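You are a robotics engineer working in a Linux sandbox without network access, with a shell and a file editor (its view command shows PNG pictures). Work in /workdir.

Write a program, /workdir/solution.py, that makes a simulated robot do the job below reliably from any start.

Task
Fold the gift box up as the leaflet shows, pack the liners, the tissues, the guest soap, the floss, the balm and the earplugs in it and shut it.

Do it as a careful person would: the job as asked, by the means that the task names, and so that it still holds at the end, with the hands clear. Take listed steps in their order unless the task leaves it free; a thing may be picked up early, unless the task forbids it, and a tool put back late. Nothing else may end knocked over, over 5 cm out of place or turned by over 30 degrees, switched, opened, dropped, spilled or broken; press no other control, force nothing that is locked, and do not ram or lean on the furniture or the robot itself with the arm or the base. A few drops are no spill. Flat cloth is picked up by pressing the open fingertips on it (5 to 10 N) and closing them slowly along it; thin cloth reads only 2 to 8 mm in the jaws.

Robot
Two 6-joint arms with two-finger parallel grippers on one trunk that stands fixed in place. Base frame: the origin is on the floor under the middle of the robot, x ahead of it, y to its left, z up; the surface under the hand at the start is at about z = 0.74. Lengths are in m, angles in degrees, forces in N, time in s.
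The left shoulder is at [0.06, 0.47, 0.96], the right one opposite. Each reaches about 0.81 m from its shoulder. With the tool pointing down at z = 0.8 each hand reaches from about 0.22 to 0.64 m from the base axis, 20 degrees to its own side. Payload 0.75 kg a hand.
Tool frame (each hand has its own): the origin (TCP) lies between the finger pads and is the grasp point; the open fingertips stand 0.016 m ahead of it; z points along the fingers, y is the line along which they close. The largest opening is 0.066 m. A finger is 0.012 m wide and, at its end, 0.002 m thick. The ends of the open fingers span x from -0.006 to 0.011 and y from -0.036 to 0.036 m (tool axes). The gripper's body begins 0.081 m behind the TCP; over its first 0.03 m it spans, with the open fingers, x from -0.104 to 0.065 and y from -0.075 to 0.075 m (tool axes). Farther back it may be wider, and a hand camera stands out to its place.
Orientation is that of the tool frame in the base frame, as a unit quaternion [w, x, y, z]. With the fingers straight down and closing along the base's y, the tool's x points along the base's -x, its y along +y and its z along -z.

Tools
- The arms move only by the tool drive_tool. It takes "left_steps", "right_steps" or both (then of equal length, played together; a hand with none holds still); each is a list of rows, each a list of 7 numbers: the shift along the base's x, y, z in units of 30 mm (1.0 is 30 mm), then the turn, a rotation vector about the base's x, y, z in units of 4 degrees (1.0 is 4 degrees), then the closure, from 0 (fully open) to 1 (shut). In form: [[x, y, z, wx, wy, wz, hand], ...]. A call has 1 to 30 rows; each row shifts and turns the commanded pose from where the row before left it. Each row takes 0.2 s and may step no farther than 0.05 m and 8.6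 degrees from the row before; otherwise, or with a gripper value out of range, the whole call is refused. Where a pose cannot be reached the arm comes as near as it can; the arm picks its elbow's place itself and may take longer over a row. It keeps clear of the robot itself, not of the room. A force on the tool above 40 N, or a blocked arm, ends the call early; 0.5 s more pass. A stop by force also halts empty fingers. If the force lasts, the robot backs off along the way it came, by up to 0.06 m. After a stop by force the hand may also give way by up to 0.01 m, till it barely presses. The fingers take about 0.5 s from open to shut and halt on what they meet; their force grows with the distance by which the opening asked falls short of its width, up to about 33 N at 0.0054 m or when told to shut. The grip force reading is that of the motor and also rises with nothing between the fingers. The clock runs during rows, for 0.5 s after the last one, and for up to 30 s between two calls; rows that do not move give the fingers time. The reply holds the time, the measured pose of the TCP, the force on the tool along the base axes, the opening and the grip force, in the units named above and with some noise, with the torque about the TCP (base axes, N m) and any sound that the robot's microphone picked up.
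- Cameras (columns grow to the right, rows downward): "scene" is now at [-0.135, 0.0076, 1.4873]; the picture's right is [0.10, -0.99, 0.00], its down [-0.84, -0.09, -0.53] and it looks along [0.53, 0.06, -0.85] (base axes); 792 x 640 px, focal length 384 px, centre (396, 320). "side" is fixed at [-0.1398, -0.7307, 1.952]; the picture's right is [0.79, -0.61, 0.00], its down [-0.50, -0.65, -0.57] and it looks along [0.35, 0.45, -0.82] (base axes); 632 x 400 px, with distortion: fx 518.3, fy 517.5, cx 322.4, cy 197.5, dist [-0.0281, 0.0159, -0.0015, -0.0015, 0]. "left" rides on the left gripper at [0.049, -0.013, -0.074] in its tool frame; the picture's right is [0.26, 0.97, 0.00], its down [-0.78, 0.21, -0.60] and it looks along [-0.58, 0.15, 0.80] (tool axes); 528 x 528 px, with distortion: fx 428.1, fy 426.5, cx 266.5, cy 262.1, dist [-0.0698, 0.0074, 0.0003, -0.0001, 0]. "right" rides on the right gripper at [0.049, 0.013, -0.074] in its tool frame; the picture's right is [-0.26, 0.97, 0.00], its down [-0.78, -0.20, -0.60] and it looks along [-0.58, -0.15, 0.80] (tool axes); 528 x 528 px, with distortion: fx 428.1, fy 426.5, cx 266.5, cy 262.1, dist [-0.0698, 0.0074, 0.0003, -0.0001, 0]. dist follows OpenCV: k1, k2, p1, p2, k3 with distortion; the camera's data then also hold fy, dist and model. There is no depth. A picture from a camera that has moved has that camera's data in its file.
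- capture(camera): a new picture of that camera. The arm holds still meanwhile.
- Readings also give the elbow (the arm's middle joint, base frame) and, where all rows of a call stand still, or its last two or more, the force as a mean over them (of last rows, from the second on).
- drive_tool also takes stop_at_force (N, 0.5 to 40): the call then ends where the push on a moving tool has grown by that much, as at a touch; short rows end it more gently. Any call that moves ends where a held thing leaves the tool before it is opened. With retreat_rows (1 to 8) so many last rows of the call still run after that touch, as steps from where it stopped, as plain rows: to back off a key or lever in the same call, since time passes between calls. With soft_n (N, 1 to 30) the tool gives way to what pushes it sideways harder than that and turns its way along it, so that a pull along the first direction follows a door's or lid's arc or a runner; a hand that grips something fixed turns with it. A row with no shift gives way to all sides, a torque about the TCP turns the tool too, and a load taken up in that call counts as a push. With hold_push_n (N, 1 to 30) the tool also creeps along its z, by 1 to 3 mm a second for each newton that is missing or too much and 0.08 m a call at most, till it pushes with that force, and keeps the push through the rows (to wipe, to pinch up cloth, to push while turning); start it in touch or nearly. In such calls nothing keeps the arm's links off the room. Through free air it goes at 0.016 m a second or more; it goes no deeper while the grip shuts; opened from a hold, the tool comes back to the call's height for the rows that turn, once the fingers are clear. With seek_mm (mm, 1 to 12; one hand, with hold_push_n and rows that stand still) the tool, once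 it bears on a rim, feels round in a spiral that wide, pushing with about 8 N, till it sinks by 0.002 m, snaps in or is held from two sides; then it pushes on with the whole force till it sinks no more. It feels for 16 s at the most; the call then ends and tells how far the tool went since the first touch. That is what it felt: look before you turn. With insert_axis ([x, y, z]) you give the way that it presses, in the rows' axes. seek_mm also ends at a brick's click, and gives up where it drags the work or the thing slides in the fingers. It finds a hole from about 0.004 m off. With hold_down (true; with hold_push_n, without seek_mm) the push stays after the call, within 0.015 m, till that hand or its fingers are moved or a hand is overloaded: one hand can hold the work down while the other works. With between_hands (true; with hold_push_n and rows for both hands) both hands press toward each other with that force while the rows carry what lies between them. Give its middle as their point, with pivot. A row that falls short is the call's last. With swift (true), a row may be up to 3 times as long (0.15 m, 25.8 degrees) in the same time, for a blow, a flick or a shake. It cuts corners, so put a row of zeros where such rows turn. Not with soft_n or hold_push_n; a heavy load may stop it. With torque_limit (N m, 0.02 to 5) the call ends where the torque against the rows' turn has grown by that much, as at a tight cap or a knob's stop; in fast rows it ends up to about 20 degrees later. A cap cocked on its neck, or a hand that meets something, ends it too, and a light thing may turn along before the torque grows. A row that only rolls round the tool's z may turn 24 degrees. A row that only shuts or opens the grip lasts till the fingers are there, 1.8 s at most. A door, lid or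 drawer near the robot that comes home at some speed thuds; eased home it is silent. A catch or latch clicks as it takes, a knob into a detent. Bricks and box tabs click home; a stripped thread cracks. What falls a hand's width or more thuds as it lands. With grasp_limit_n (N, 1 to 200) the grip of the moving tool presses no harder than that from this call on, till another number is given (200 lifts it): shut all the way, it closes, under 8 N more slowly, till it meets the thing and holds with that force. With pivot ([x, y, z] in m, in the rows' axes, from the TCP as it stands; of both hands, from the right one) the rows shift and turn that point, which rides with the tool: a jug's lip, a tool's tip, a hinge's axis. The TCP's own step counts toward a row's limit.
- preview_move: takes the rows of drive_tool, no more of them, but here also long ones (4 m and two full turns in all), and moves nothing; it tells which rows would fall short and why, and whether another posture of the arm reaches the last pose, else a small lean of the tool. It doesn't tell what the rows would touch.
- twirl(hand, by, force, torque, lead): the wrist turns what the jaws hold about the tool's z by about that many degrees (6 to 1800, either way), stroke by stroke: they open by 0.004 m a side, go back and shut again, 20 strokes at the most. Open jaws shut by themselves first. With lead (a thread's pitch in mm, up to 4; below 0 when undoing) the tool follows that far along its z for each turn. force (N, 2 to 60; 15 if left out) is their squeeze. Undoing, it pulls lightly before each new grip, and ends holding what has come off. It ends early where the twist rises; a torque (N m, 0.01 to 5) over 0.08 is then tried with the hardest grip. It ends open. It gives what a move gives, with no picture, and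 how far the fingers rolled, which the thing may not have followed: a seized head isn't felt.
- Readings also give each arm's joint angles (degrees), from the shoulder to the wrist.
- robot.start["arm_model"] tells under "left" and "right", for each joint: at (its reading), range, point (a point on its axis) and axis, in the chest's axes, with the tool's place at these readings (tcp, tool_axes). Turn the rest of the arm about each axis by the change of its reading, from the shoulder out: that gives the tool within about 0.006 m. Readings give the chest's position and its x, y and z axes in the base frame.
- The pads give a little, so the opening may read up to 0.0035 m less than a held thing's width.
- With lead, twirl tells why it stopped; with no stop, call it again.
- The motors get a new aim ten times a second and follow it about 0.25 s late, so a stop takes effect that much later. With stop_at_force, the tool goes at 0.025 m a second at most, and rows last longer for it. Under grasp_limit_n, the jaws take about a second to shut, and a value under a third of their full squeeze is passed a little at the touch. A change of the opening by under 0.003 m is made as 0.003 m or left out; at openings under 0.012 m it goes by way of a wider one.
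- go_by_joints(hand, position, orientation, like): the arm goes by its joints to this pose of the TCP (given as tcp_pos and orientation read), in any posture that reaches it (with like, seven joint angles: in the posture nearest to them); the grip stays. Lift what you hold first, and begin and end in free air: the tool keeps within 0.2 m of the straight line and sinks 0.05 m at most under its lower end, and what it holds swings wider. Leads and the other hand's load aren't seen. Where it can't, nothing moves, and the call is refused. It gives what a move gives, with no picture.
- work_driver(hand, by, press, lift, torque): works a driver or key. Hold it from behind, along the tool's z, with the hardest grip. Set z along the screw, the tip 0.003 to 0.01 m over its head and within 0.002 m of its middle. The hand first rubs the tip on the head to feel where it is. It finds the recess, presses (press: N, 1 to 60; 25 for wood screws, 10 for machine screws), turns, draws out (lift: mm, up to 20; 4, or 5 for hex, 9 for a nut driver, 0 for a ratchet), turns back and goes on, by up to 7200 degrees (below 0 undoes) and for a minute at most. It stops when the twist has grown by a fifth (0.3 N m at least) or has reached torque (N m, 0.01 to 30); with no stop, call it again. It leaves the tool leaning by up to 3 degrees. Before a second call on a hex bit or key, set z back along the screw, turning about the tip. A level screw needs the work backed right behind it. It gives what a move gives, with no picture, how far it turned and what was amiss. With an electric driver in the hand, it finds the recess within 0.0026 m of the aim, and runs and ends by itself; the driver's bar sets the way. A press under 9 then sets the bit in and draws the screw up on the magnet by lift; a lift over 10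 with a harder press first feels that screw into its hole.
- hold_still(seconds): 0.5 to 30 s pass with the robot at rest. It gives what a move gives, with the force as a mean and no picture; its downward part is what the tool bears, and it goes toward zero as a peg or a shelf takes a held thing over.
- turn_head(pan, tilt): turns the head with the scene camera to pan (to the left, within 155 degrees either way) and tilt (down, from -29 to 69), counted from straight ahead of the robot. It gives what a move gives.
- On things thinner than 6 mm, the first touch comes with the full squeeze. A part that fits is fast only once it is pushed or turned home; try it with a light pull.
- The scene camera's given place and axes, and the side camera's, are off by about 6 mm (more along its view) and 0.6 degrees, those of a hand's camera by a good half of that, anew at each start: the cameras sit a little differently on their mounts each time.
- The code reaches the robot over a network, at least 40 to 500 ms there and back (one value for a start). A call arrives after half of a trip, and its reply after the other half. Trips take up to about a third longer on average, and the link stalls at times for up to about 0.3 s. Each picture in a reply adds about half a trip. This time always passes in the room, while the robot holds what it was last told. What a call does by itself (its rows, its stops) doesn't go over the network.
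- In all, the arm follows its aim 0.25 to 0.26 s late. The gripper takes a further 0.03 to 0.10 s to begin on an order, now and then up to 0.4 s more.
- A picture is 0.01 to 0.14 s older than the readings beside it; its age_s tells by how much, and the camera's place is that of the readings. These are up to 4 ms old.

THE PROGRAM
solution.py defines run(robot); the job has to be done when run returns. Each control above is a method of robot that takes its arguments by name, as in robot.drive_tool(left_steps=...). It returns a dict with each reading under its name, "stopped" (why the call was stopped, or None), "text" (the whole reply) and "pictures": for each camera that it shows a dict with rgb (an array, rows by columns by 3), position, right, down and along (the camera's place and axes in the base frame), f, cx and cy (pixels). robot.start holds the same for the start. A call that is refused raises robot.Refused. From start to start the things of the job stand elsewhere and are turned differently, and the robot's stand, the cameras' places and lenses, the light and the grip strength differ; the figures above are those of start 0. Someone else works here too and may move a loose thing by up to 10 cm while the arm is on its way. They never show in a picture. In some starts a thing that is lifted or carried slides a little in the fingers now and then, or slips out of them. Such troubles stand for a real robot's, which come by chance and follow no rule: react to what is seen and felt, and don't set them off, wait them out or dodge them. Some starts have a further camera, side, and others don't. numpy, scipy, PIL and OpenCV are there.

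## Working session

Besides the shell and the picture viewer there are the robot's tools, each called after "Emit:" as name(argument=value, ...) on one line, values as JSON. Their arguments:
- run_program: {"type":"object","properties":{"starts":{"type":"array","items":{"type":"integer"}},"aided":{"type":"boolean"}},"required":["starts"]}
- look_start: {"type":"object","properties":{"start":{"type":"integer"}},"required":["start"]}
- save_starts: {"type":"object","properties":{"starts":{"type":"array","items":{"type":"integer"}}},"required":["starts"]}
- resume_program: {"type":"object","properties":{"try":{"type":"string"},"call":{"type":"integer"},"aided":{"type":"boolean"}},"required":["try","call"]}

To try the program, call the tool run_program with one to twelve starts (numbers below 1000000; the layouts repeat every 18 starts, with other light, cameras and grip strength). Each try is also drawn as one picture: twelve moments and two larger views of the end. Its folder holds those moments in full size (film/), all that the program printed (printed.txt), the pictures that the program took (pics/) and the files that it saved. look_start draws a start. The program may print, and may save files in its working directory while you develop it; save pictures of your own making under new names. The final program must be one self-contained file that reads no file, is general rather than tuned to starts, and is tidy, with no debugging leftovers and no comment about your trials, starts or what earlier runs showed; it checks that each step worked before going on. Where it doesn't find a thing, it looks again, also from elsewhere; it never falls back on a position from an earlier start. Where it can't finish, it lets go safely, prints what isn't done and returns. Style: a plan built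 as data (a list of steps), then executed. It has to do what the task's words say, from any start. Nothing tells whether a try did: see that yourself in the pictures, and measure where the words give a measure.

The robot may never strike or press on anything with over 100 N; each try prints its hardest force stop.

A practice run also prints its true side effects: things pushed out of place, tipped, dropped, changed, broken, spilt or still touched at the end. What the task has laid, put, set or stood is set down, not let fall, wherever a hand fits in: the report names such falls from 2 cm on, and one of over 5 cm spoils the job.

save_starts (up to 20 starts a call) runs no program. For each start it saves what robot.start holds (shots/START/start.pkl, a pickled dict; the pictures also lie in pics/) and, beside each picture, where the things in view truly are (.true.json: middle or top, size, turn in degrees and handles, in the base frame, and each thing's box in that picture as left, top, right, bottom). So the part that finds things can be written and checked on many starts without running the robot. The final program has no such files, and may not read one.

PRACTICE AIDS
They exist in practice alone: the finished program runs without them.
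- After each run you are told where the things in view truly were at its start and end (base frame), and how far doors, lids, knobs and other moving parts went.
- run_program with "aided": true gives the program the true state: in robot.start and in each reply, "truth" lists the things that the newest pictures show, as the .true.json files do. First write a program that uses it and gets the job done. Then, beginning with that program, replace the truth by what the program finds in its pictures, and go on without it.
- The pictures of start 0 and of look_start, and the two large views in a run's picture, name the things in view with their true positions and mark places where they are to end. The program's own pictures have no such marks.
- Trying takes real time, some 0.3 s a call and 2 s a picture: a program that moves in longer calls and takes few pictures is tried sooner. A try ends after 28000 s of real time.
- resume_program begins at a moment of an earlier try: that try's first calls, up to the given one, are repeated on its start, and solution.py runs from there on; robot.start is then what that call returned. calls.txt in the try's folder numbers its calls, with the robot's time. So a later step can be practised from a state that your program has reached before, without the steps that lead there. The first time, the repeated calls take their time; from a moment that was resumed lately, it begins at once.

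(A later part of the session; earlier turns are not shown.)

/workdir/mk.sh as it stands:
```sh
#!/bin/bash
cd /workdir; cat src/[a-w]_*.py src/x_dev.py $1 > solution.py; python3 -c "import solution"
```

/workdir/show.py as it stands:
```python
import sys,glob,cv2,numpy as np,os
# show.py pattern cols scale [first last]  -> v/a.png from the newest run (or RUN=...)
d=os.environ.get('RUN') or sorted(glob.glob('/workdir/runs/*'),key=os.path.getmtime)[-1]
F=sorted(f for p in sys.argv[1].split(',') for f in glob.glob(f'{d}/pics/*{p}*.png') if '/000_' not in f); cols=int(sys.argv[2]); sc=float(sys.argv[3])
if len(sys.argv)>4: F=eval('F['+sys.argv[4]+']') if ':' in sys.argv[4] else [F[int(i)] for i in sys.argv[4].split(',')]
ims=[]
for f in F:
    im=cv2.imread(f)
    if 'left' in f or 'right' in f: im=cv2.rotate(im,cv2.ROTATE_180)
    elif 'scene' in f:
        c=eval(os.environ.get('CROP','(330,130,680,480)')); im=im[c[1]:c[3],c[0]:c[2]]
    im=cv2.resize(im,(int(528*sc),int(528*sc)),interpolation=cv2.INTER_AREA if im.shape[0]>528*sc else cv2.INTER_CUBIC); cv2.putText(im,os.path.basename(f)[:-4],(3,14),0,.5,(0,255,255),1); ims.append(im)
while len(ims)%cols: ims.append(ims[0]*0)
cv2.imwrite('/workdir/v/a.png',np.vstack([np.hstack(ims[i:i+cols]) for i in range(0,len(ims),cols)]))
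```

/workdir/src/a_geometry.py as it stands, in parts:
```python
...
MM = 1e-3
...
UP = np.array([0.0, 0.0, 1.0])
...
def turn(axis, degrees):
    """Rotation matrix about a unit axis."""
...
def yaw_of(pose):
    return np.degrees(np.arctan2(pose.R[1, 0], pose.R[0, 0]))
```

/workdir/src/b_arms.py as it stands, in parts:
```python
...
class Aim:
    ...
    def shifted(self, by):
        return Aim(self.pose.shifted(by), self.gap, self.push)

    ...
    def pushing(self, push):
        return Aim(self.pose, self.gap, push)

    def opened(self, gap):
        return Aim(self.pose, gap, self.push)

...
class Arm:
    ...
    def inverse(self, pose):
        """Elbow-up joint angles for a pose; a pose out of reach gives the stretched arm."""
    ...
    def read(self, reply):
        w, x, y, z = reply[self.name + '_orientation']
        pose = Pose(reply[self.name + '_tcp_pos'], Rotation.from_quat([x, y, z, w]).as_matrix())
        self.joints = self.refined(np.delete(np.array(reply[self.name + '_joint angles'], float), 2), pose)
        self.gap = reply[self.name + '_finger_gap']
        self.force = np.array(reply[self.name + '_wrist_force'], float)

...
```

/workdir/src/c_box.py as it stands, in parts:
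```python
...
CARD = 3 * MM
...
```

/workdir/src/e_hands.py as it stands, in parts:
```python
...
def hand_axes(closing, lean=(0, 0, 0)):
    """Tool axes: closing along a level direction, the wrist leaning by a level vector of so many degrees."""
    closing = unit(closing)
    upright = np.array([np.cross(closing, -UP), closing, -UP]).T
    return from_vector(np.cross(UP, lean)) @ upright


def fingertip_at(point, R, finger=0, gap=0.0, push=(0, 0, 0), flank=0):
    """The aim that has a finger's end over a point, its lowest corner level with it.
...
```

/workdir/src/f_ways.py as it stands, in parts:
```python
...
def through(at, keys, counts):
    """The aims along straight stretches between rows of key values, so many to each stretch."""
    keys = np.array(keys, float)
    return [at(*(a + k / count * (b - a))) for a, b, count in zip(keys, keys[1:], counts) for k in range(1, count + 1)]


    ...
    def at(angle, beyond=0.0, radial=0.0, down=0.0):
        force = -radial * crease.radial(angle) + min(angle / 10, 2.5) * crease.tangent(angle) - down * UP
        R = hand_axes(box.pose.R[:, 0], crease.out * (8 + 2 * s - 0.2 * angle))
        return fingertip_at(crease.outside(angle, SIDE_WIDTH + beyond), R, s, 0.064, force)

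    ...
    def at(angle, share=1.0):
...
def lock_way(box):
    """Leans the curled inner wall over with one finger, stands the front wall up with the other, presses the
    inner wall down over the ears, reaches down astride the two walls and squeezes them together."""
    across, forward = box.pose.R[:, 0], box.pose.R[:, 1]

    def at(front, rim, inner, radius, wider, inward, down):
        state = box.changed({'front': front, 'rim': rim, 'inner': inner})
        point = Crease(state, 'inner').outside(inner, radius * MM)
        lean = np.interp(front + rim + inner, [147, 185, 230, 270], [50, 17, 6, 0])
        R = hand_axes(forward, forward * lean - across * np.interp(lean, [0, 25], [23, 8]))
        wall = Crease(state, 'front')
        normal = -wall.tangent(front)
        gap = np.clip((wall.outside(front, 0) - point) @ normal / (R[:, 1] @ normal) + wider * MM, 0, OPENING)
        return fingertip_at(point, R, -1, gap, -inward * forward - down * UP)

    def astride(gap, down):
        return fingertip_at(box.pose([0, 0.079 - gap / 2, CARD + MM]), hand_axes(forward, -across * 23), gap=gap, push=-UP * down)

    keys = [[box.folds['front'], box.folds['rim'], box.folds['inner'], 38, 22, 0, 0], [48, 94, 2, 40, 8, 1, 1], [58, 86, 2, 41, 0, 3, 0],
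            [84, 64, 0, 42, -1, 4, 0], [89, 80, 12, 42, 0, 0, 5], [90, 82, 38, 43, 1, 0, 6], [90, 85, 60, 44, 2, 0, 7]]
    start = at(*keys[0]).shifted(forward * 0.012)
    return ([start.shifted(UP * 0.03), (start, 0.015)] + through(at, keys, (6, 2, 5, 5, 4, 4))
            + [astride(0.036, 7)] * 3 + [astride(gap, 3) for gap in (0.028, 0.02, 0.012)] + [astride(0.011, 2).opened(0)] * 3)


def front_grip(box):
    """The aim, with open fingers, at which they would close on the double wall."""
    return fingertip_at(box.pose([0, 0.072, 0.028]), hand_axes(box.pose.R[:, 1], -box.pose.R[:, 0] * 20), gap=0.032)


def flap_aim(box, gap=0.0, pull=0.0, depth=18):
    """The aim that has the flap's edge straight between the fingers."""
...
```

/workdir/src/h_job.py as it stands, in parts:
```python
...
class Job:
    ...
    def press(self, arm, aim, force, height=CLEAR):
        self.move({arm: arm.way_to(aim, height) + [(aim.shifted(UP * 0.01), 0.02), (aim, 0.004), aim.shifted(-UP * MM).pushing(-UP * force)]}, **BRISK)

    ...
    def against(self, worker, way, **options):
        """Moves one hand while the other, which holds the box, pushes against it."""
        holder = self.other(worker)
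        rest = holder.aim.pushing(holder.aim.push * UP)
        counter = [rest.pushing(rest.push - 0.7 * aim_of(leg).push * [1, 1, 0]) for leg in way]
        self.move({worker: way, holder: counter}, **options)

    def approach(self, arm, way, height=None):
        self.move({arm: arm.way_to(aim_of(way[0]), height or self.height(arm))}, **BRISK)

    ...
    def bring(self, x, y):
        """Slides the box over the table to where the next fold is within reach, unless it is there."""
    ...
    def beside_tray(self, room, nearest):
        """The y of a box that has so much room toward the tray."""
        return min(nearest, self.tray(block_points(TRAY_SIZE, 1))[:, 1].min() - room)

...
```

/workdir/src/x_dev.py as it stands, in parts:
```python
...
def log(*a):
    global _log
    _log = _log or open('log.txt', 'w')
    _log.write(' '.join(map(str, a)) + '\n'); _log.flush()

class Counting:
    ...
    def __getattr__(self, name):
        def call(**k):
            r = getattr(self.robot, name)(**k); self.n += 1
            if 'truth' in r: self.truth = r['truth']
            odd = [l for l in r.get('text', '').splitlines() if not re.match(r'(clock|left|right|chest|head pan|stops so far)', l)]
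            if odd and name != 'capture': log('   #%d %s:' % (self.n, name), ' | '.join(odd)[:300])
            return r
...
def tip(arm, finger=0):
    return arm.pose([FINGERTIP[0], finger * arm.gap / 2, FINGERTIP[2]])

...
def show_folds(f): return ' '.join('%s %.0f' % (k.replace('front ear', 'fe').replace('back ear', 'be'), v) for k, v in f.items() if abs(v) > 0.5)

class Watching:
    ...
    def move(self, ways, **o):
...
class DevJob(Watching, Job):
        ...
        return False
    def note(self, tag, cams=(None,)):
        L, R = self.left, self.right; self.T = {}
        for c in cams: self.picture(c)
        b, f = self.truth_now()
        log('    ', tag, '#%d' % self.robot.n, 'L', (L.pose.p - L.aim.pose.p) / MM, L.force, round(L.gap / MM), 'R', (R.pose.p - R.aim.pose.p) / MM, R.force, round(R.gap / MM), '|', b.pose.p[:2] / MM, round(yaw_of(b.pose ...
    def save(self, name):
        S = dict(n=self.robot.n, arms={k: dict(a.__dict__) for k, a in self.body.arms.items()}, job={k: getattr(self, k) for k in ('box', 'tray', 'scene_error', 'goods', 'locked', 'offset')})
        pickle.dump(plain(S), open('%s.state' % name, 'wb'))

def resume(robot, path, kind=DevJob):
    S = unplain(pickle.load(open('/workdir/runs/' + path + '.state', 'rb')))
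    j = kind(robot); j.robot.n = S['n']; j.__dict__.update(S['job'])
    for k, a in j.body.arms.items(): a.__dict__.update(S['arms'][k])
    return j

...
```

Emit:
run_program(starts=[0,12,9,2], aided=true)

```text
start 0: the program ran to its end; ended at 757 s after 301 calls; force stops 2, the hardest at 43 N; side effects: none; picture: runs/082_start0/film.png
truly, at the start (base frame, m): gift box middle [0.419, -0.243, 0.741], turned 168.0 degrees; liners middle [0.346, 0.209, 0.757], turned -12.0 degrees; gift box inside top [0.418, -0.245, 0.743], turned 168.0 degrees; tissues middle [0.406, 0.116, 0.757], turned -8.0 degrees; guest soap middle [0.329, 0.133, 0.754], turned -16.0 degrees; floss middle [0.498, 0.176, 0.752], turned -107.0 degrees; balm middle [0.422, 0.192, 0.753], turned -92.0 degrees; earplugs middle [0.482, 0.1, 0.756], turned -10.0 degrees; gift box front wall middle [0.44, -0.144, 0.741], turned to -0.0 degrees (shut 90.0, open 0.0); gift box wall top middle [0.446, -0.116, 0.741], turned to -0.0 degrees (shut 90.0, open 0.0); gift box right front ear middle [0.317, -0.116, 0.741], turned to -0.0 degrees (shut 90.0, open 0.0); gift box inner wall middle [0.452, -0.089, 0.741], turned to -0.0 degrees (shut 90.0, open 0.0); gift box right side middle [0.295, -0.217, 0.741], turned to 0.0 degrees (shut 90.0, open 0.0); goods tray middle [0.414, 0.154, 0.746], turned -102.0 degrees; gift box left front ear middle [0.564, -0.17, 0.741], turned to -0.0 degrees (shut 90.0, open 0.0); gift box left side middle [0.542, -0.27, 0.741], turned to 0.0 degrees (shut 90.0, open 0.0)
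truly, at the end (base frame, m): gift box middle [0.344, -0.132, 0.741], turned -177.0 degrees; liners middle [0.346, 0.209, 0.757], turned -12.0 degrees; gift box inside top [0.344, -0.134, 0.743], turned -177.0 degrees; tissues middle [0.406, 0.116, 0.757], turned -8.0 degrees; guest soap middle [0.329, 0.133, 0.754], turned -16.0 degrees; floss middle [0.498, 0.176, 0.752], turned -107.0 degrees; balm middle [0.422, 0.192, 0.753], turned -92.0 degrees; earplugs middle [0.482, 0.1, 0.756], turned -10.0 degrees; gift box wall top middle [0.339, -0.059, 0.793], turned to 70.1 degrees (shut 90.0, open 0.0); gift box left back ear middle [0.422, -0.203, 0.767], turned to 86.8 degrees (shut 90.0, open 0.0); gift box right front ear middle [0.267, -0.063, 0.767], turned to 89.6 degrees (shut 90.0, open 0.0); gift box front wall middle [0.339, -0.056, 0.767], turned to 89.5 degrees (shut 90.0, open 0.0); gift box lid middle [0.355, -0.33, 0.742], turned to -0.0 degrees (shut 90.0, open 0.0); gift box inner wall middle [0.34, -0.064, 0.769], turned to 105.6 degrees (shut 90.0, open 0.0); gift box left lid wing middle [0.471, -0.327, 0.742], turned to 0.2 degrees (shut 90.0, open 0.0); gift box back wall middle [0.349, -0.234, 0.742], turned to 0.0 degrees (shut 90.0, open 0.0)
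truly, parts that move: gift box front wall turns from 90 (shut) to 0 (open) degrees: -0 at the start, -0.2 to 90.5 on the way, 89.5 at the end; gift box wall top turns from 90 (shut) to 0 (open) degrees: -0 at the start, -0.6 to 117.6 on the way, 70.1 at the end; gift box right front ear turns from 90 (shut) to 0 (open) degrees: -0 at the start, -3.2 to 128.2 on the way, 89.6 at the end; gift box inner wall turns from 90 (shut) to 0 (open) degrees: -0 at the start, -0 to 114.1 on the way, 105.6 at the end; gift box right side turns from 90 (shut) to 0 (open) degrees: 0 at the start, 0 to 138.8 on the way, 79.4 at the end; gift box left front ear turns from 90 (shut) to 0 (open) degrees: -0 at the start, -9.7 to 100.2 on the way, 89.6 at the end; gift box left side turns from 90 (shut) to 0 (open) degrees: 0 at the start, 0 to 138.8 on the way, 79.2 at the end; gift box lid turns from 90 (shut) to 0 (open) degrees: 0 at the start, -0.2 to 0.1 on the way, -0 at the end

start 12: the program ran to its end; ended at 791 s after 290 calls; force stops 1, the hardest at 40 N; side effects: none; picture: runs/082_start12/film.png
truly, at the start (base frame, m): gift box middle [0.392, -0.092, 0.741], turned 175.0 degrees; liners middle [0.408, 0.285, 0.757], turned -23.0 degrees; gift box inside top [0.392, -0.093, 0.743], turned 175.0 degrees; tissues middle [0.45, 0.183, 0.757], turned -19.0 degrees; guest soap middle [0.377, 0.213, 0.754], turned -27.0 degrees; floss middle [0.552, 0.224, 0.752], turned -118.0 degrees; balm middle [0.48, 0.255, 0.753], turned -103.0 degrees; earplugs middle [0.521, 0.153, 0.756], turned -21.0 degrees; gift box front wall middle [0.401, 0.01, 0.741], turned to -0.0 degrees (shut 90.0, open 0.0); gift box right side middle [0.266, -0.08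, 0.741], turned to 0.0 degrees (shut 90.0, open 0.0); gift box wall top middle [0.404, 0.038, 0.741], turned to -0.0 degrees (shut 90.0, open 0.0); gift box right front ear middle [0.276, 0.022, 0.741], turned to -0.0 degrees (shut 90.0, open 0.0); gift box inner wall middle [0.407, 0.066, 0.741], turned to -0.0 degrees (shut 90.0, open 0.0); gift box back wall middle [0.383, -0.193, 0.741], turned to -0.0 degrees (shut 90.0, open 0.0); gift box right back ear middle [0.257, -0.181, 0.741], turned to 0.0 degrees (shut 90.0, open 0.0); gift box left side middle [0.518, -0.103, 0.741], turned to 0.0 degrees (shut 90.0, open 0.0)
truly, at the end (base frame, m): gift box middle [0.329, -0.126, 0.741], turned -175.0 degrees; liners middle [0.408, 0.285, 0.757], turned -23.0 degrees; gift box inside top [0.329, -0.128, 0.743], turned -175.0 degrees; tissues middle [0.45, 0.183, 0.757], turned -19.0 degrees; guest soap middle [0.377, 0.213, 0.754], turned -27.0 degrees; floss middle [0.552, 0.224, 0.752], turned -118.0 degrees; balm middle [0.48, 0.255, 0.753], turned -103.0 degrees; earplugs middle [0.521, 0.153, 0.756], turned -21.0 degrees; gift box wall top middle [0.322, -0.053, 0.793], turned to 72.0 degrees (shut 90.0, open 0.0); gift box left back ear middle [0.409, -0.194, 0.767], turned to 89.0 degrees (shut 90.0, open 0.0); gift box right front ear middle [0.25, -0.059, 0.767], turned to 89.5 degrees (shut 90.0, open 0.0); gift box lid middle [0.345, -0.324, 0.741], turned to -0.0 degrees (shut 90.0, open 0.0); gift box front wall middle [0.322, -0.05, 0.767], turned to 89.2 degrees (shut 90.0, open 0.0); gift box inner wall middle [0.323, -0.059, 0.769], turned to 101.1 degrees (shut 90.0, open 0.0); gift box left lid wing middle [0.461, -0.317, 0.742], turned to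 0.3 degrees (shut 90.0, open 0.0); gift box back wall middle [0.337, -0.228, 0.741], turned to 0.0 degrees (shut 90.0, open 0.0)
truly, parts that move: gift box front wall turns from 90 (shut) to 0 (open) degrees: -0 at the start, -1.2 to 89.3 on the way, 89.2 at the end; gift box right side turns from 90 (shut) to 0 (open) degrees: 0 at the start, 0 to 140.1 on the way, 83.6 at the end; gift box wall top turns from 90 (shut) to 0 (open) degrees: -0 at the start, -0.5 to 117.8 on the way, 72 at the end; gift box right front ear turns from 90 (shut) to 0 (open) degrees: -0 at the start, -8.8 to 136.5 on the way, 89.5 at the end; gift box inner wall turns from 90 (shut) to 0 (open) degrees: -0 at the start, -0 to 102.1 on the way, 101.1 at the end; gift box back wall turns from 90 (shut) to 0 (open) degrees: -0 at the start, -1.6 to 1.5 on the way, 0 at the end; gift box right back ear turns from 90 (shut) to 0 (open) degrees: 0 at the start, -8.2 to 112 on the way, 90.1 at the end; gift box left side turns from 90 (shut) to 0 (open) degrees: 0 at the start, 0 to 139.6 on the way, 84.1 at the end

start 9: the program ran to its end; ended at 680 s after 292 calls; force stops 0; side effects: care box right side is still touched; picture: runs/082_start9/film.png
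truly, at the start (base frame, m): gift box middle [0.34, -0.287, 0.741], turned -166.0 degrees; liners middle [0.429, 0.174, 0.757], turned -105.0 degrees; gift box inside top [0.34, -0.289, 0.743], turned -166.0 degrees; tissues middle [0.333, 0.118, 0.757], turned -101.0 degrees; guest soap middle [0.353, 0.194, 0.754], turned -109.0 degrees; floss middle [0.389, 0.023, 0.752], turned 160.0 degrees; balm middle [0.409, 0.098, 0.753], turned 175.0 degrees; earplugs middle [0.313, 0.043, 0.756], turned -103.0 degrees; goods tray middle [0.371, 0.108, 0.746], turned 165.0 degrees; gift box front wall middle [0.315, -0.188, 0.741], turned to -0.0 degrees (shut 90.0, open 0.0); gift box wall top middle [0.308, -0.161, 0.741], turned to -0.0 degrees (shut 90.0, open 0.0); gift box inner wall middle [0.301, -0.134, 0.741], turned to -0.0 degrees (shut 90.0, open 0.0); gift box left front ear middle [0.437, -0.157, 0.741], turned to -0.0 degrees (shut 90.0, open 0.0); gift box left side middle [0.463, -0.256, 0.741], turned to 0.0 degrees (shut 90.0, open 0.0); gift box back wall middle [0.365, -0.386, 0.741], turned to -0.0 degrees (shut 90.0, open 0.0); gift box right side middle [0.217, -0.318, 0.741], turned to 0.0 degrees (shut 90.0, open 0.0)
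truly, at the end (base frame, m): gift box middle [0.304, -0.183, 0.741], turned 155.0 degrees; liners middle [0.427, 0.178, 0.757], turned -105.0 degrees; gift box inside top [0.303, -0.184, 0.743], turned 155.0 degrees; tissues middle [0.332, 0.121, 0.757], turned -101.0 degrees; guest soap middle [0.352, 0.197, 0.754], turned -109.0 degrees; floss middle [0.388, 0.027, 0.752], turned 160.0 degrees; balm middle [0.408, 0.102, 0.753], turned 175.0 degrees; earplugs middle [0.321, 0.025, 0.756], turned -105.0 degrees; gift box right front ear middle [0.267, -0.084, 0.77], turned to 89.9 degrees (shut 90.0, open 0.0); gift box inner wall middle [0.361, -0.062, 0.791], turned to -0.9 degrees (shut 90.0, open 0.0); gift box left back ear middle [0.349, -0.284, 0.775], turned to 90.6 degrees (shut 90.0, open 0.0); gift box right side middle [0.209, -0.138, 0.766], turned to 82.4 degrees (shut 90.0, open 0.0); gift box wall top middle [0.357, -0.071, 0.765], turned to 47.6 degrees (shut 90.0, open 0.0); gift box left side middle [0.404, -0.229, 0.765], turned to 70.1 degrees (shut 90.0, open 0.0); gift box front wall middle [0.346, -0.092, 0.752], turned to 23.5 degrees (shut 90.0, open 0.0); gift box left lid wing middle [0.324, -0.414, 0.742], turned to 0.2 degrees (shut 90.0, open 0.0)
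truly, parts that move: gift box front wall turns from 90 (shut) to 0 (open) degrees: -0 at the start, -0.8 to 62.9 on the way, 23.5 at the end; gift box wall top turns from 90 (shut) to 0 (open) degrees: -0 at the start, -0.3 to 115.1 on the way, 47.6 at the end; gift box inner wall turns from 90 (shut) to 0 (open) degrees: -0 at the start, -2 to 9.7 on the way, -0.9 at the end; gift box left front ear turns from 90 (shut) to 0 (open) degrees: -0 at the start, -7.8 to 112.1 on the way, 88.5 at the end; gift box left side turns from 90 (shut) to 0 (open) degrees: 0 at the start, 0 to 138.7 on the way, 70.1 at the end; gift box back wall turns from 90 (shut) to 0 (open) degrees: -0 at the start, -1.6 to 5.6 on the way, 0.1 at the end; gift box right side turns from 90 (shut) to 0 (open) degrees: 0 at the start, 0 to 136.6 on the way, 82.4 at the end; gift box lid turns from 90 (shut) to 0 (open) degrees: 0 at the start, -0.2 to 0.1 on the way, -0.2 at the end

start 2: the program ran to its end; ended at 224 s after 102 calls; force stops 0; side effects: none; picture: runs/082_start2/film.png
truly, at the start (base frame, m): gift box middle [0.41, -0.216, 0.741], turned 147.0 degrees; liners middle [0.449, 0.206, 0.757], turned -83.0 degrees; gift box inside top [0.409, -0.218, 0.743], turned 147.0 degrees; tissues middle [0.38, 0.119, 0.757], turned -79.0 degrees; guest soap middle [0.372, 0.197, 0.754], turned -87.0 degrees; floss middle [0.467, 0.051, 0.752], turned -178.0 degrees; balm middle [0.458, 0.128, 0.753], turned -163.0 degrees; earplugs middle [0.389, 0.042, 0.756], turned -81.0 degrees; goods tray middle [0.419, 0.124, 0.746], turned -173.0 degrees; gift box right front ear middle [0.36, -0.061, 0.741], turned to -0.0 degrees (shut 90.0, open 0.0); gift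 box right side middle [0.304, -0.147, 0.741], turned to 0.0 degrees (shut 90.0, open 0.0); gift box front wall middle [0.465, -0.131, 0.741], turned to -0.0 degrees (shut 90.0, open 0.0); gift box wall top middle [0.481, -0.107, 0.741], turned to -0.0 degrees (shut 90.0, open 0.0); gift box right back ear middle [0.249, -0.232, 0.741], turned to 0.0 degrees (shut 90.0, open 0.0); gift box inner wall middle [0.496, -0.084, 0.741], turned to -0.0 degrees (shut 90.0, open 0.0); gift box back wall middle [0.355, -0.302, 0.741], turned to -0.0 degrees (shut 90.0, open 0.0)
truly, at the end (base frame, m): gift box middle [0.41, -0.216, 0.741], turned 147.0 degrees; liners middle [0.449, 0.206, 0.757], turned -83.0 degrees; gift box inside top [0.409, -0.218, 0.743], turned 147.0 degrees; tissues middle [0.38, 0.119, 0.757], turned -79.0 degrees; guest soap middle [0.372, 0.197, 0.754], turned -87.0 degrees; floss middle [0.467, 0.051, 0.752], turned -178.0 degrees; balm middle [0.458, 0.128, 0.753], turned -163.0 degrees; earplugs middle [0.389, 0.042, 0.756], turned -81.0 degrees; gift box right front ear middle [0.36, -0.061, 0.741], turned to -0.0 degrees (shut 90.0, open 0.0); gift box inner wall middle [0.496, -0.084, 0.741], turned to -0.0 degrees (shut 90.0, open 0.0); gift box wall top middle [0.481, -0.107, 0.741], turned to -0.0 degrees (shut 90.0, open 0.0); goods tray middle [0.419, 0.124, 0.746], turned -173.0 degrees; gift box front wall middle [0.465, -0.131, 0.741], turned to -0.0 degrees (shut 90.0, open 0.0); gift box right side middle [0.304, -0.147, 0.741], turned to 0.0 degrees (shut 90.0, open 0.0); gift box lid middle [0.302, -0.383, 0.741], turned to -0.0 degrees (shut 90.0, open 0.0); gift box left lid wing middle [0.398, -0.448, 0.741], turned to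 0.0 degrees (shut 90.0, open 0.0)
truly, parts that move: gift box right front ear turns from 90 (shut) to 0 (open) degrees: -0 at the start, -0 to -0 on the way, -0 at the end; gift box right side turns from 90 (shut) to 0 (open) degrees: 0 at the start, 0 to 0 on the way, 0 at the end; gift box front wall turns from 90 (shut) to 0 (open) degrees: -0 at the start, -0 to -0 on the way, -0 at the end; gift box wall top turns from 90 (shut) to 0 (open) degrees: -0 at the start, -0 to -0 on the way, -0 at the end; gift box right back ear turns from 90 (shut) to 0 (open) degrees: 0 at the start, 0 to 0 on the way, 0 at the end; gift box inner wall turns from 90 (shut) to 0 (open) degrees: -0 at the start, -0 to -0 on the way, -0 at the end; gift box back wall turns from 90 (shut) to 0 (open) degrees: -0 at the start, -0 to -0 on the way, -0 at the end; gift box lid turns from 90 (shut) to 0 (open) degrees: -0 at the start, -0 to -0 on the way, -0 at the end
```

```bash
cd /workdir; cat > lg <<'E'
#!/bin/bash
# lg [n newest runs]: short logs
for d in $(ls -d /workdir/runs/* | sort | tail -${1:-1}); do echo "#### $(basename $d)"; grep -v '^   \[' $d/log.txt | sed -e 's/; the commanded pose is now the measured one//' -e 's/ (the readings are from after the stop)//' -e 's/the force on the tool passed its limit/FORCE/' | grep -v 'an arm was stopped' | awk '/^==/{printf "\n%s %s %s:", $1,$2,$NF; next} {sub(/^ +see /," | "); printf "%s", $0} END{print ""}' | tr -s ' ' | cut -c1-${W:-900}; done
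E
./lg 4
```

```text
#### 082_start0

== 0 (#0):surveyed [ 415.1 -239.7] -11.9 off [-3.5 3.4] 0.3 
== 1 (#36): | #45 t83 [ 348.3 -227.2] -4.8 | #54 t102 [ 331.4 -228.6] -4.6 | #67 t138 [ 328.4 -224.6] -5.4 side+ 14 
== 2 (#67): | #76 t156 [ 334.6 -226.9] -2.3 | #88 t192 [ 332.2 -225.6] -3.4 side+ 83 be+ -10 fe+ -10 
== 3 (#88): #91 drive_tool: stopped in row 5 (right hand): FORCE at 40 N | #99 t214 [ 335.8 -224.6] -3.4 side+ 83 be+ -10 fe+ -10 fe- 1 | #108 t235 [ 416.5 -227.8] -4.9 | #120 t267 [ 420.5 -229.3] -4.1 side- 15 
== 4 (#120): | #129 t286 [ 422.4 -231.2] -2.0 | #141 t323 [ 424.5 -231.4] -0.9 side- 82 be- -3 fe- -3 
== 5 (#141): | #150 t344 [ 383.6 -224.6] 1.0 | #163 t376 [ 383. -224.6] 0.8 be+ 87 side+ 76 
== 6 (#163): | #172 t396 [ 371.6 -223.5] 1.2 | #185 t428 [ 371. -222.3] 1.3 be- 88 side- 78 
== 7 (#185): | #199 t472 [ 369.7 -224.7] 0.5 fe+ 87 side+ 81 
== 8 (#199): | #215 t523 [ 369.6 -223. ] 0.4 fe- 87 side- 79 
== 9 (#215): | #229 t567 [ 369.4 -224.4] 1.3 side+ 84 front 29 
== 10 (#229): | #238 t593 [ 369.4 -233.8] 1.5 rim 63 front 12 
== 11 (#238): | #247 t615 [ 341.8 -140.9] 3.3 front 16 | #256 t634 [ 332.7 -129.1] 3.6 | #271 t680 [ 334. -128.2] 3.5 rim 70 inner 108 front 90 fe- 90 fe+ 90 STALE ['side+', 'side-'] #275 drive_tool: stopped in row 5 (left hand): FORCE at 43 N | #286 t712 [ 339.1 -130.1] 3.1 inner 55 rim 54 be- 88 fe- 85 be+ 87 front 51 fe+ 85 | #301 t757 [ 339.5 -129.2] 3.6 rim 70 inner 106 front 90 fe+ 90 fe- 90 STALE ['side+', 'side-']GAVE UP
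#### 082_start12

== 0 (#0):surveyed [392.8 -92.4] -5.5 off [ 0.8 -0.9] -0.4 
== 1 (#36): | #45 t91 [ 336.3 -222.4] -0.2 | #58 t129 [ 334.5 -218.7] -0.7 side+ 20 
== 2 (#58): | #67 t150 [ 329.7 -231.4] -1.1 | #79 t188 [ 326.9 -230.4] -2.1 side+ 83 be+ -10 fe+ -10 
== 3 (#79): | #88 t211 [ 415. -227.9] -3.3 #91 drive_tool: stopped in row 12 (right hand): FORCE at 40 N | #102 t244 [ 415.8 -228.9] -3.2 fe+ -10 side+ 83 be+ -10 | #114 t277 [ 417.2 -227.9] -1.9 side- 16 
== 4 (#114): | #126 t317 [ 419.6 -227. ] -0.6 side- 83 be- -8 fe- -8 
== 5 (#126): | #135 t338 [ 377.1 -225.3] 0.7 #143 drive_tool: stopped in row 1 (right hand): the held thing left the tool | #151 t376 [ 370.9 -228.5] -2.1 be+ 90 side+ 67 
== 6 (#151): | #164 t411 [ 369.8 -225.6] -2.0 be- 91 side- 78 
== 7 (#164): | #178 t458 [ 362.9 -226. ] -4.9 fe+ 91 side+ 81 
== 8 (#178): | #187 t477 [ 372.9 -226.5] -0.4 | #203 t530 [ 376.1 -225.7] 1.3 fe- 91 side- 80 
== 9 (#203): | #217 t576 [ 377.7 -226.6] 2.3 side+ 84 be+ 87 front 28 
== 10 (#217): | #226 t603 [ 378.5 -235.2] 2.9 rim 63 front 12 
== 11 (#226): | #235 t626 [ 340.3 -138.4] 5.3 front 16 | #244 t647 [ 328.4 -130.4] 5.8 | #258 t693 [ 328. -129.3] 5.5 inner 39 rim 64 front 43 STALE ['side+', 'side-'] | #272 t740 [ 328.3 -127.7] 4.9 inner 46 rim 64 front 42 STALE ['side+', 'side-'] #277 drive_tool: stopped in row 23 (left hand): the held thing left the tool | #290 t790 [ 329.1 -126.8] 4.4 rim 72 inner 101 front 89 STALE ['side+', 'side-']GAVE UP
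#### 082_start2

== 0 (#0): #34 drive_tool: stopped in row 19 (left hand): the arm was blocked #68 drive_tool: stopped in row 19 (left hand): the arm was blocked #102 drive_tool: stopped in row 17 (left hand): the arm was blockedGAVE UP
#### 082_start9

== 0 (#0):surveyed [ 336.6 -288.9] 13.8 off [-3.4 -2.1] -0.4 
== 1 (#36): | #45 t83 [ 332. -236.8] 3.1 | #58 t117 [ 329. -233.9] 1.9 side+ 12 
== 2 (#58): | #70 t152 [ 326.9 -229.8] 1.2 side+ 83 be+ -8 fe+ -8 
== 3 (#70): | #79 t172 [ 418. -227.4] -0.9 | #91 t203 [ 419.2 -225.4] 1.0 side- 9 
== 4 (#91): | #103 t239 [ 427. -224.3] 3.5 side- 80 
== 5 (#103): | #112 t258 [ 383.1 -225.6] 4.2 | #125 t290 [ 380.1 -223.3] 3.4 be+ 91 side+ 79 
== 6 (#125): | #138 t321 [ 379. -220.4] 3.5 be- 90 side- 78 
== 7 (#138): | #152 t363 [ 375. -220.2] 2.3 fe+ 90 side+ 79 
== 8 (#152): | #170 t410 [ 378.7 -220.4] 3.8 fe- 91 side- 77 be- 90 fe+ 90 be+ 90 
== 9 (#170): | #184 t453 [ 378.3 -220.5] 4.5 side+ 83 front 26 
== 10 (#184): | #193 t478 [ 379.1 -230.5] 4.7 rim 61 front 12 
== 11 (#193): | #202 t498 [ 341.1 -159.1] 6.7 front 17 | #211 t517 [ 333.4 -149. ] 6.4 front 22 #217 drive_tool: stopped in row 9 (left hand): the held thing left the tool | #228 t562 [ 300.1 -184.9] -24.9 inner -1 rim 48 front 24 side+ 70 back 6 STALE ['side-'] | #237 t581 [ 300.4 -184.7] -25.2 side- 84 | #246 t600 [ 300.4 -184.7] -25.2 | #255 t620 [ 300.4 -184.7] -25.2 press the inner wall down till its tabs click: the box does not slide | #260 t621 [ 300.7 -184.7] -25.4 inner -1 be+ 91 fe- 90 side+ 70 rim 48 front 24 fe+ 88 side- 83 | #269 t640 [ 301.1 -184.6] -25.4 | #278 t659 [ 301.4 -184.7] -25.2 | #287 t678 [ 301.4 -184.7] -25.2 press the inner wall down till its tabs click: the box does not slide | #292 t680 [ 301.4 -184.6] -25.4 inner -1 be+ 91 fe- 90 side+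 70 rim 48 fe+ 88 front 24 side- 82 GAVE UP
```

```bash
cd /workdir; python3 - <<'E'
p='src/x_dev.py'; s=open(p).read()
s=s.replace("""            if odd and name""","""            big = ['%s%s' % (k[0], np.round(r[k + '_wrist_force']).astype(int)) for k in ('left', 'right') if np.linalg.norm(r.get(k + '_wrist_force', 0)) > 33]
            if big and name == 'drive_tool': log('   F#%d' % self.n, *big)
            if odd and name""")
s=s.replace("""        log('    ', tag, '#%d' % self.robot.n, 'L', (L.pose.p - L.aim.pose.p) / MM, L.force, round(L.gap / MM), 'R', (R.pose.p - R.aim.pose.p) / MM, R.force, round(R.gap / MM), '|', b.pose.p[:2] / MM, round(yaw_of(b.pose), 1), show_folds(f))""",
"""        I = lambda v: np.round(v).astype(int)
        log('    ', tag, '#%d' % self.robot.n, *['%s e%s F%s g%.0f/%.0f' % (a.name[0], I((a.pose.p - a.aim.pose.p) / MM), I(a.force), a.gap / MM, a.aim.gap / MM) for a in (L, R) if a.name[0] in arms], '|', I((b.pose.p - self.box.pose.p)[:2] / MM), round(yaw_of(b.pose) - yaw_of(self.box.pose)), show_folds({n: v for n, v in f.items() if not only or n in only}), '\\n')
        return b""").replace("def note(self, tag, cams=(None,)):","def note(self, tag, cams=(None,), only=(), arms='lr'):")
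open(p,'w').write(s)
E
cat > exp.py <<'E'
def run(robot):
    j = resume(robot, '082_start12/s11')
    j.bring(0.33, j.beside_tray(0.113, -0.13)); j.save('a')
    left, pose = j.left, j.box.pose
    j.press(j.right, fingertip_at(pose([0, -0.045, CARD]), hand_axes(pose.R[:, 0], -pose.R[:, 1] * 28), gap=0.04), 18)
    way = lock_way(j.box)
    j.approach(left, way)
    cuts = [0, 2, 8, 10, 15, 20, 24, 28, 31, 34, 37]
    for a, b in zip(cuts, cuts[1:]):
        j.against(left, way[a:b]); bx = j.note('to%d' % b, (None, j.right), ('front', 'rim', 'inner', 'side+', 'side-'), 'l')
        log('       tips', *[bx.pose.inverse()(tip(left, f)) / MM for f in (-1, 1)])
    pinch = left.aim.pushing((0, 0, 0))
    j.move({left: [pinch] * 2 + [pinch.opened(0.016)] * 3 + [pinch.opened(0.03), pinch.opened(0.03).shifted(UP * 0.07)]})
    j.note('off', (None, j.right), ('front', 'rim', 'inner'), 'l')
E
./mk.sh exp.py
```

```text
(no output)
```

Emit:
resume_program(try="082_start12", call=226, aided=true)

```text
start 12: the program ran to its end; ended at 673 s after 45 calls; force stops 1, the hardest at 40 N; side effects: care box is still touched; picture: runs/083_start12/film.png
truly, at the start (base frame, m): gift box middle [0.392, -0.092, 0.741], turned 175.0 degrees; liners middle [0.408, 0.285, 0.757], turned -23.0 degrees; gift box inside top [0.392, -0.093, 0.743], turned 175.0 degrees; tissues middle [0.45, 0.183, 0.757], turned -19.0 degrees; guest soap middle [0.377, 0.213, 0.754], turned -27.0 degrees; floss middle [0.552, 0.224, 0.752], turned -118.0 degrees; balm middle [0.48, 0.255, 0.753], turned -103.0 degrees; earplugs middle [0.521, 0.153, 0.756], turned -21.0 degrees; gift box front wall middle [0.401, 0.01, 0.741], turned to -0.0 degrees (shut 90.0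, open 0.0); gift box right side middle [0.266, -0.08, 0.741], turned to 0.0 degrees (shut 90.0, open 0.0); gift box wall top middle [0.404, 0.038, 0.741], turned to -0.0 degrees (shut 90.0, open 0.0); gift box right front ear middle [0.276, 0.022, 0.741], turned to -0.0 degrees (shut 90.0, open 0.0); gift box inner wall middle [0.407, 0.066, 0.741], turned to -0.0 degrees (shut 90.0, open 0.0); gift box back wall middle [0.383, -0.193, 0.741], turned to -0.0 degrees (shut 90.0, open 0.0); gift box right back ear middle [0.257, -0.181, 0.741], turned to 0.0 degrees (shut 90.0, open 0.0); gift box left side middle [0.518, -0.103, 0.741], turned to 0.0 degrees (shut 90.0, open 0.0)
truly, at the end (base frame, m): gift box middle [0.341, -0.134, 0.741], turned -174.0 degrees; liners middle [0.408, 0.285, 0.757], turned -23.0 degrees; gift box inside top [0.341, -0.136, 0.743], turned -174.0 degrees; tissues middle [0.45, 0.183, 0.757], turned -19.0 degrees; guest soap middle [0.377, 0.213, 0.754], turned -27.0 degrees; floss middle [0.552, 0.224, 0.752], turned -118.0 degrees; balm middle [0.48, 0.255, 0.753], turned -103.0 degrees; earplugs middle [0.521, 0.153, 0.756], turned -21.0 degrees; gift box inner wall middle [0.333, -0.054, 0.794], turned to 48.8 degrees (shut 90.0, open 0.0); gift box back wall middle [0.351, -0.236, 0.741], turned to 0.2 degrees (shut 90.0, open 0.0); gift box wall top middle [0.331, -0.029, 0.784], turned to 63.6 degrees (shut 90.0, open 0.0); gift box front wall middle [0.332, -0.043, 0.761], turned to 51.7 degrees (shut 90.0, open 0.0); gift box left back ear middle [0.424, -0.201, 0.769], turned to 86.8 degrees (shut 90.0, open 0.0); gift box right back ear middle [0.272, -0.215, 0.769], turned to 90.2 degrees (shut 90.0, open 0.0); gift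 box right front ear middle [0.259, -0.068, 0.77], turned to 88.6 degrees (shut 90.0, open 0.0); gift box left front ear middle [0.408, -0.053, 0.769], turned to 88.6 degrees (shut 90.0, open 0.0)
truly, parts that move: gift box front wall turns from 90 (shut) to 0 (open) degrees: -0 at the start, -1.2 to 91.8 on the way, 51.7 at the end; gift box right side turns from 90 (shut) to 0 (open) degrees: 0 at the start, 0 to 140.1 on the way, 79.9 at the end; gift box wall top turns from 90 (shut) to 0 (open) degrees: -0 at the start, -0.5 to 117.8 on the way, 63.6 at the end; gift box right front ear turns from 90 (shut) to 0 (open) degrees: -0 at the start, -8.8 to 136.5 on the way, 88.6 at the end; gift box inner wall turns from 90 (shut) to 0 (open) degrees: -0 at the start, -0 to 87.8 on the way, 48.8 at the end; gift box back wall turns from 90 (shut) to 0 (open) degrees: -0 at the start, -1.6 to 0.2 on the way, 0.2 at the end; gift box right back ear turns from 90 (shut) to 0 (open) degrees: 0 at the start, -8.2 to 112 on the way, 90.2 at the end; gift box left side turns from 90 (shut) to 0 (open) degrees: 0 at the start, 0 to 139.6 on the way, 83.4 at the end
```

```bash
cd /workdir; cat $(ls -d runs/* | sort | tail -1)/log.txt | grep -v '^$' | tr -s ' '; python3 show.py right 4 0.75 -11:
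```

```text
 see #235 t626 [ 339.6 -138.3] 5.3 front 16 
 to2 #241 l e[0 0 3] F[-5 5 6] g66/66 | [2 2] 0 inner 1 rim 62 front 16 side+ 83 side- 80 
 tips [ -2.2 145.2 62.2] [ 1.7 187.4 11.9]
 to8 #244 l e[0 0 1] F[-5 11 5] g55/56 | [2 2] 0 inner 5 rim 98 front 42 
 tips [-2.3 72.3 69.1] [ 0.9 108.1 27. ]
 to10 #247 l e[0 1 1] F[-6 14 6] g52/51 | [2 2] 0 inner 4 rim 85 front 58 
 tips [-1.9 63.6 73.9] [ 1. 97.4 34.2]
 to15 #250 l e[ 0 -1 4] F[-5 14 6] g60/60 | [2 2] 0 rim 60 inner 1 front 89 
 tips [-2.5 38.9 83.1] [ 1. 78.1 37.6]
 to20 #253 l e[3 1 5] F[-9 19 12] g54/53 | [2 2] 0 inner 23 rim 64 front 92 
 tips [ 1.1 28. 60.1] [ 2.8 78.2 41.3]
 F#254 l[-11 27 20]
 to24 #256 l e[ 4 -1 16] F[-11 27 20] g49/48 | [2 2] 0 inner 38 rim 64 front 91 
 tips [ 1.5 28.8 49.9] [ 2.8 77.2 40.4]
 to28 #259 l e[ 1 3 -3] F[-5 14 7] g37/37 | [2 2] 0 inner 49 front 90 rim 98 
 tips [-0.5 44.4 15.4] [-0.3 81. 12.4]
 to31 #262 l e[0 0 1] F[-8 22 11] g37/36 | [2 2] 0 inner 47 front 90 rim 98 
 tips [-2.2 41.1 6.4] [-2.5 78.1 6.8]
 to34 #265 l e[ 0 -4 1] F[ 4 -12 -8] g24/12 | [2 3] 0 inner 70 front 89 rim 91 
 tips [-2.5 53.7 7.3] [-2.4 78.1 7. ]
 to37 #268 l e[ 0 -3 1] F[ 5 -20 -6] g21/0 | [2 3] 0 inner 87 front 89 rim 80 
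 tips [-2.6 57.3 7.1] [-2.6 77.9 6.8]
 off #271 l e[2 0 2] F[ 0 1 -6] g30/30 | [2 3] 0 inner 49 rim 64 front 52 
```

View /workdir/v/a.png

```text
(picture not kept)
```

```bash
cd /workdir; python3 - <<'E'
p='src/f_ways.py'; s=open(p).read()
a=s.index("    def astride(gap, down):"); b=s.index("def front_grip")
s=s[:a]+'''    keys = [[box.folds['front'], box.folds['rim'], box.folds['inner'], 38, 22, 0, 0], [48, 94, 2, 40, 8, 1, 1], [58, 86, 2, 41, 0, 3, 0],
            [83, 64, 0, 42, 0, 2, 0], [88, 68, 22, 42, 2, 0, 4], [89, 75, 45, 43, 3, 0, 6], [90, 92, 50, 44, 4, 0, 6]]
    start = at(*keys[0]).shifted(forward * 0.012)
    return [start.shifted(UP * 0.03), (start, 0.015)] + through(at, keys, (6, 2, 5, 5, 4, 4)) + [astride_aim(box, 0.04, spare=3 * MM).pushing(-UP * 5)] * 3


def astride_aim(box, gap, roll=0.0, spare=0.0):
    """The aim with one fingertip at the foot of the front wall and the other on the floor before the inner wall."""
    R = turn(box.pose.R[:, 0], -roll) @ hand_axes(box.pose.R[:, 1], -box.pose.R[:, 0] * 23)
    return fingertip_at(box.pose([0, 0.078 + spare, CARD + MM]), R, 1, gap)


'''+s[b:]
open(p,'w').write(s)
E
cat > exp.py <<'E'
def run(robot):
    j = resume(robot, '082_start12/s11')
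    j.bring(0.33, j.beside_tray(0.113, -0.13))
    left, pose = j.left, j.box.pose
    N = lambda tag: j.note(tag, (None,), ('front', 'rim', 'inner', 'side+', 'side-'), 'l')
    j.press(j.right, fingertip_at(pose([0, -0.045, CARD]), hand_axes(pose.R[:, 0], -pose.R[:, 1] * 28), gap=0.04), 18)
    way = lock_way(j.box)
    j.approach(left, way)
    cuts = [0, 15, 20, 22, 24, 26, 28, 31]
    for a, b in zip(cuts, cuts[1:]):
        j.against(left, way[a:b]); N('to%d' % b)
    j.save('a')
    j.against(left, [astride_aim(j.box, g) for g in (0.032, 0.025, 0.02)] + [astride_aim(j.box, 0.016).opened(0)] * 3); N('squeeze')
    for k in range(4):
        g = left.gap
        j.against(left, [astride_aim(j.box, g + 0.005)] * 3); N('  ease')
        j.against(left, [astride_aim(j.box, max(g - 0.005, 0.01)).opened(0)] * 4); N('pulse')
        if left.gap < 0.0095: break
    j.save('b')
E
./mk.sh exp.py
```

```text
(no output)
```

Emit:
resume_program(try="082_start12", call=226, aided=true)

```text
start 12: the program ran to its end; ended at 700 s after 53 calls; force stops 0; side effects: care box is still touched; care box front is still touched; care box inner is still touched; picture: runs/084_start12/film.png
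truly, at the start (base frame, m): gift box middle [0.392, -0.092, 0.741], turned 175.0 degrees; liners middle [0.408, 0.285, 0.757], turned -23.0 degrees; gift box inside top [0.392, -0.093, 0.743], turned 175.0 degrees; tissues middle [0.45, 0.183, 0.757], turned -19.0 degrees; guest soap middle [0.377, 0.213, 0.754], turned -27.0 degrees; floss middle [0.552, 0.224, 0.752], turned -118.0 degrees; balm middle [0.48, 0.255, 0.753], turned -103.0 degrees; earplugs middle [0.521, 0.153, 0.756], turned -21.0 degrees; gift box front wall middle [0.401, 0.01, 0.741], turned to -0.0 degrees (shut 90.0, open 0.0); gift box right side middle [0.266, -0.08, 0.741], turned to 0.0 degrees (shut 90.0, open 0.0); gift box wall top middle [0.404, 0.038, 0.741], turned to -0.0 degrees (shut 90.0, open 0.0); gift box right front ear middle [0.276, 0.022, 0.741], turned to -0.0 degrees (shut 90.0, open 0.0); gift box inner wall middle [0.407, 0.066, 0.741], turned to -0.0 degrees (shut 90.0, open 0.0); gift box back wall middle [0.383, -0.193, 0.741], turned to -0.0 degrees (shut 90.0, open 0.0); gift box right back ear middle [0.257, -0.181, 0.741], turned to 0.0 degrees (shut 90.0, open 0.0); gift box left side middle [0.518, -0.103, 0.741], turned to 0.0 degrees (shut 90.0, open 0.0)
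truly, at the end (base frame, m): gift box middle [0.332, -0.128, 0.741], turned -175.0 degrees; liners middle [0.408, 0.285, 0.757], turned -23.0 degrees; gift box inside top [0.333, -0.129, 0.743], turned -175.0 degrees; tissues middle [0.45, 0.183, 0.757], turned -19.0 degrees; guest soap middle [0.377, 0.213, 0.754], turned -27.0 degrees; floss middle [0.552, 0.224, 0.752], turned -118.0 degrees; balm middle [0.48, 0.255, 0.753], turned -103.0 degrees; earplugs middle [0.521, 0.153, 0.756], turned -21.0 degrees; gift box front wall middle [0.326, -0.047, 0.766], turned to 80.1 degrees (shut 90.0, open 0.0); gift box inner wall middle [0.328, -0.072, 0.798], turned to 29.9 degrees (shut 90.0, open 0.0); gift box wall top middle [0.326, -0.046, 0.793], turned to 62.5 degrees (shut 90.0, open 0.0); gift box back wall middle [0.341, -0.229, 0.742], turned to 0.4 degrees (shut 90.0, open 0.0); gift box right front ear middle [0.252, -0.061, 0.77], turned to 90.9 degrees (shut 90.0, open 0.0); gift box left back ear middle [0.414, -0.196, 0.769], turned to 87.7 degrees (shut 90.0, open 0.0); gift box left front ear middle [0.401, -0.049, 0.769], turned to 90.8 degrees (shut 90.0, open 0.0); gift box right back ear middle [0.262, -0.207, 0.769], turned to 90.1 degrees (shut 90.0, open 0.0)
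truly, parts that move: gift box front wall turns from 90 (shut) to 0 (open) degrees: -0 at the start, -0 to 90.4 on the way, 80.1 at the end; gift box right side turns from 90 (shut) to 0 (open) degrees: 0 at the start, 0 to 79.9 on the way, 79.9 at the end; gift box wall top turns from 90 (shut) to 0 (open) degrees: -0 at the start, -0 to 97 on the way, 62.5 at the end; gift box right front ear turns from 90 (shut) to 0 (open) degrees: -0 at the start, -0 to 104.5 on the way, 90.9 at the end; gift box inner wall turns from 90 (shut) to 0 (open) degrees: -0 at the start, -0 to 45.1 on the way, 29.9 at the end; gift box back wall turns from 90 (shut) to 0 (open) degrees: -0 at the start, -0.1 to 0.4 on the way, 0.4 at the end; gift box right back ear turns from 90 (shut) to 0 (open) degrees: 0 at the start, 0 to 90.4 on the way, 90.1 at the end; gift box left side turns from 90 (shut) to 0 (open) degrees: 0 at the start, 0 to 84 on the way, 83.4 at the end
```

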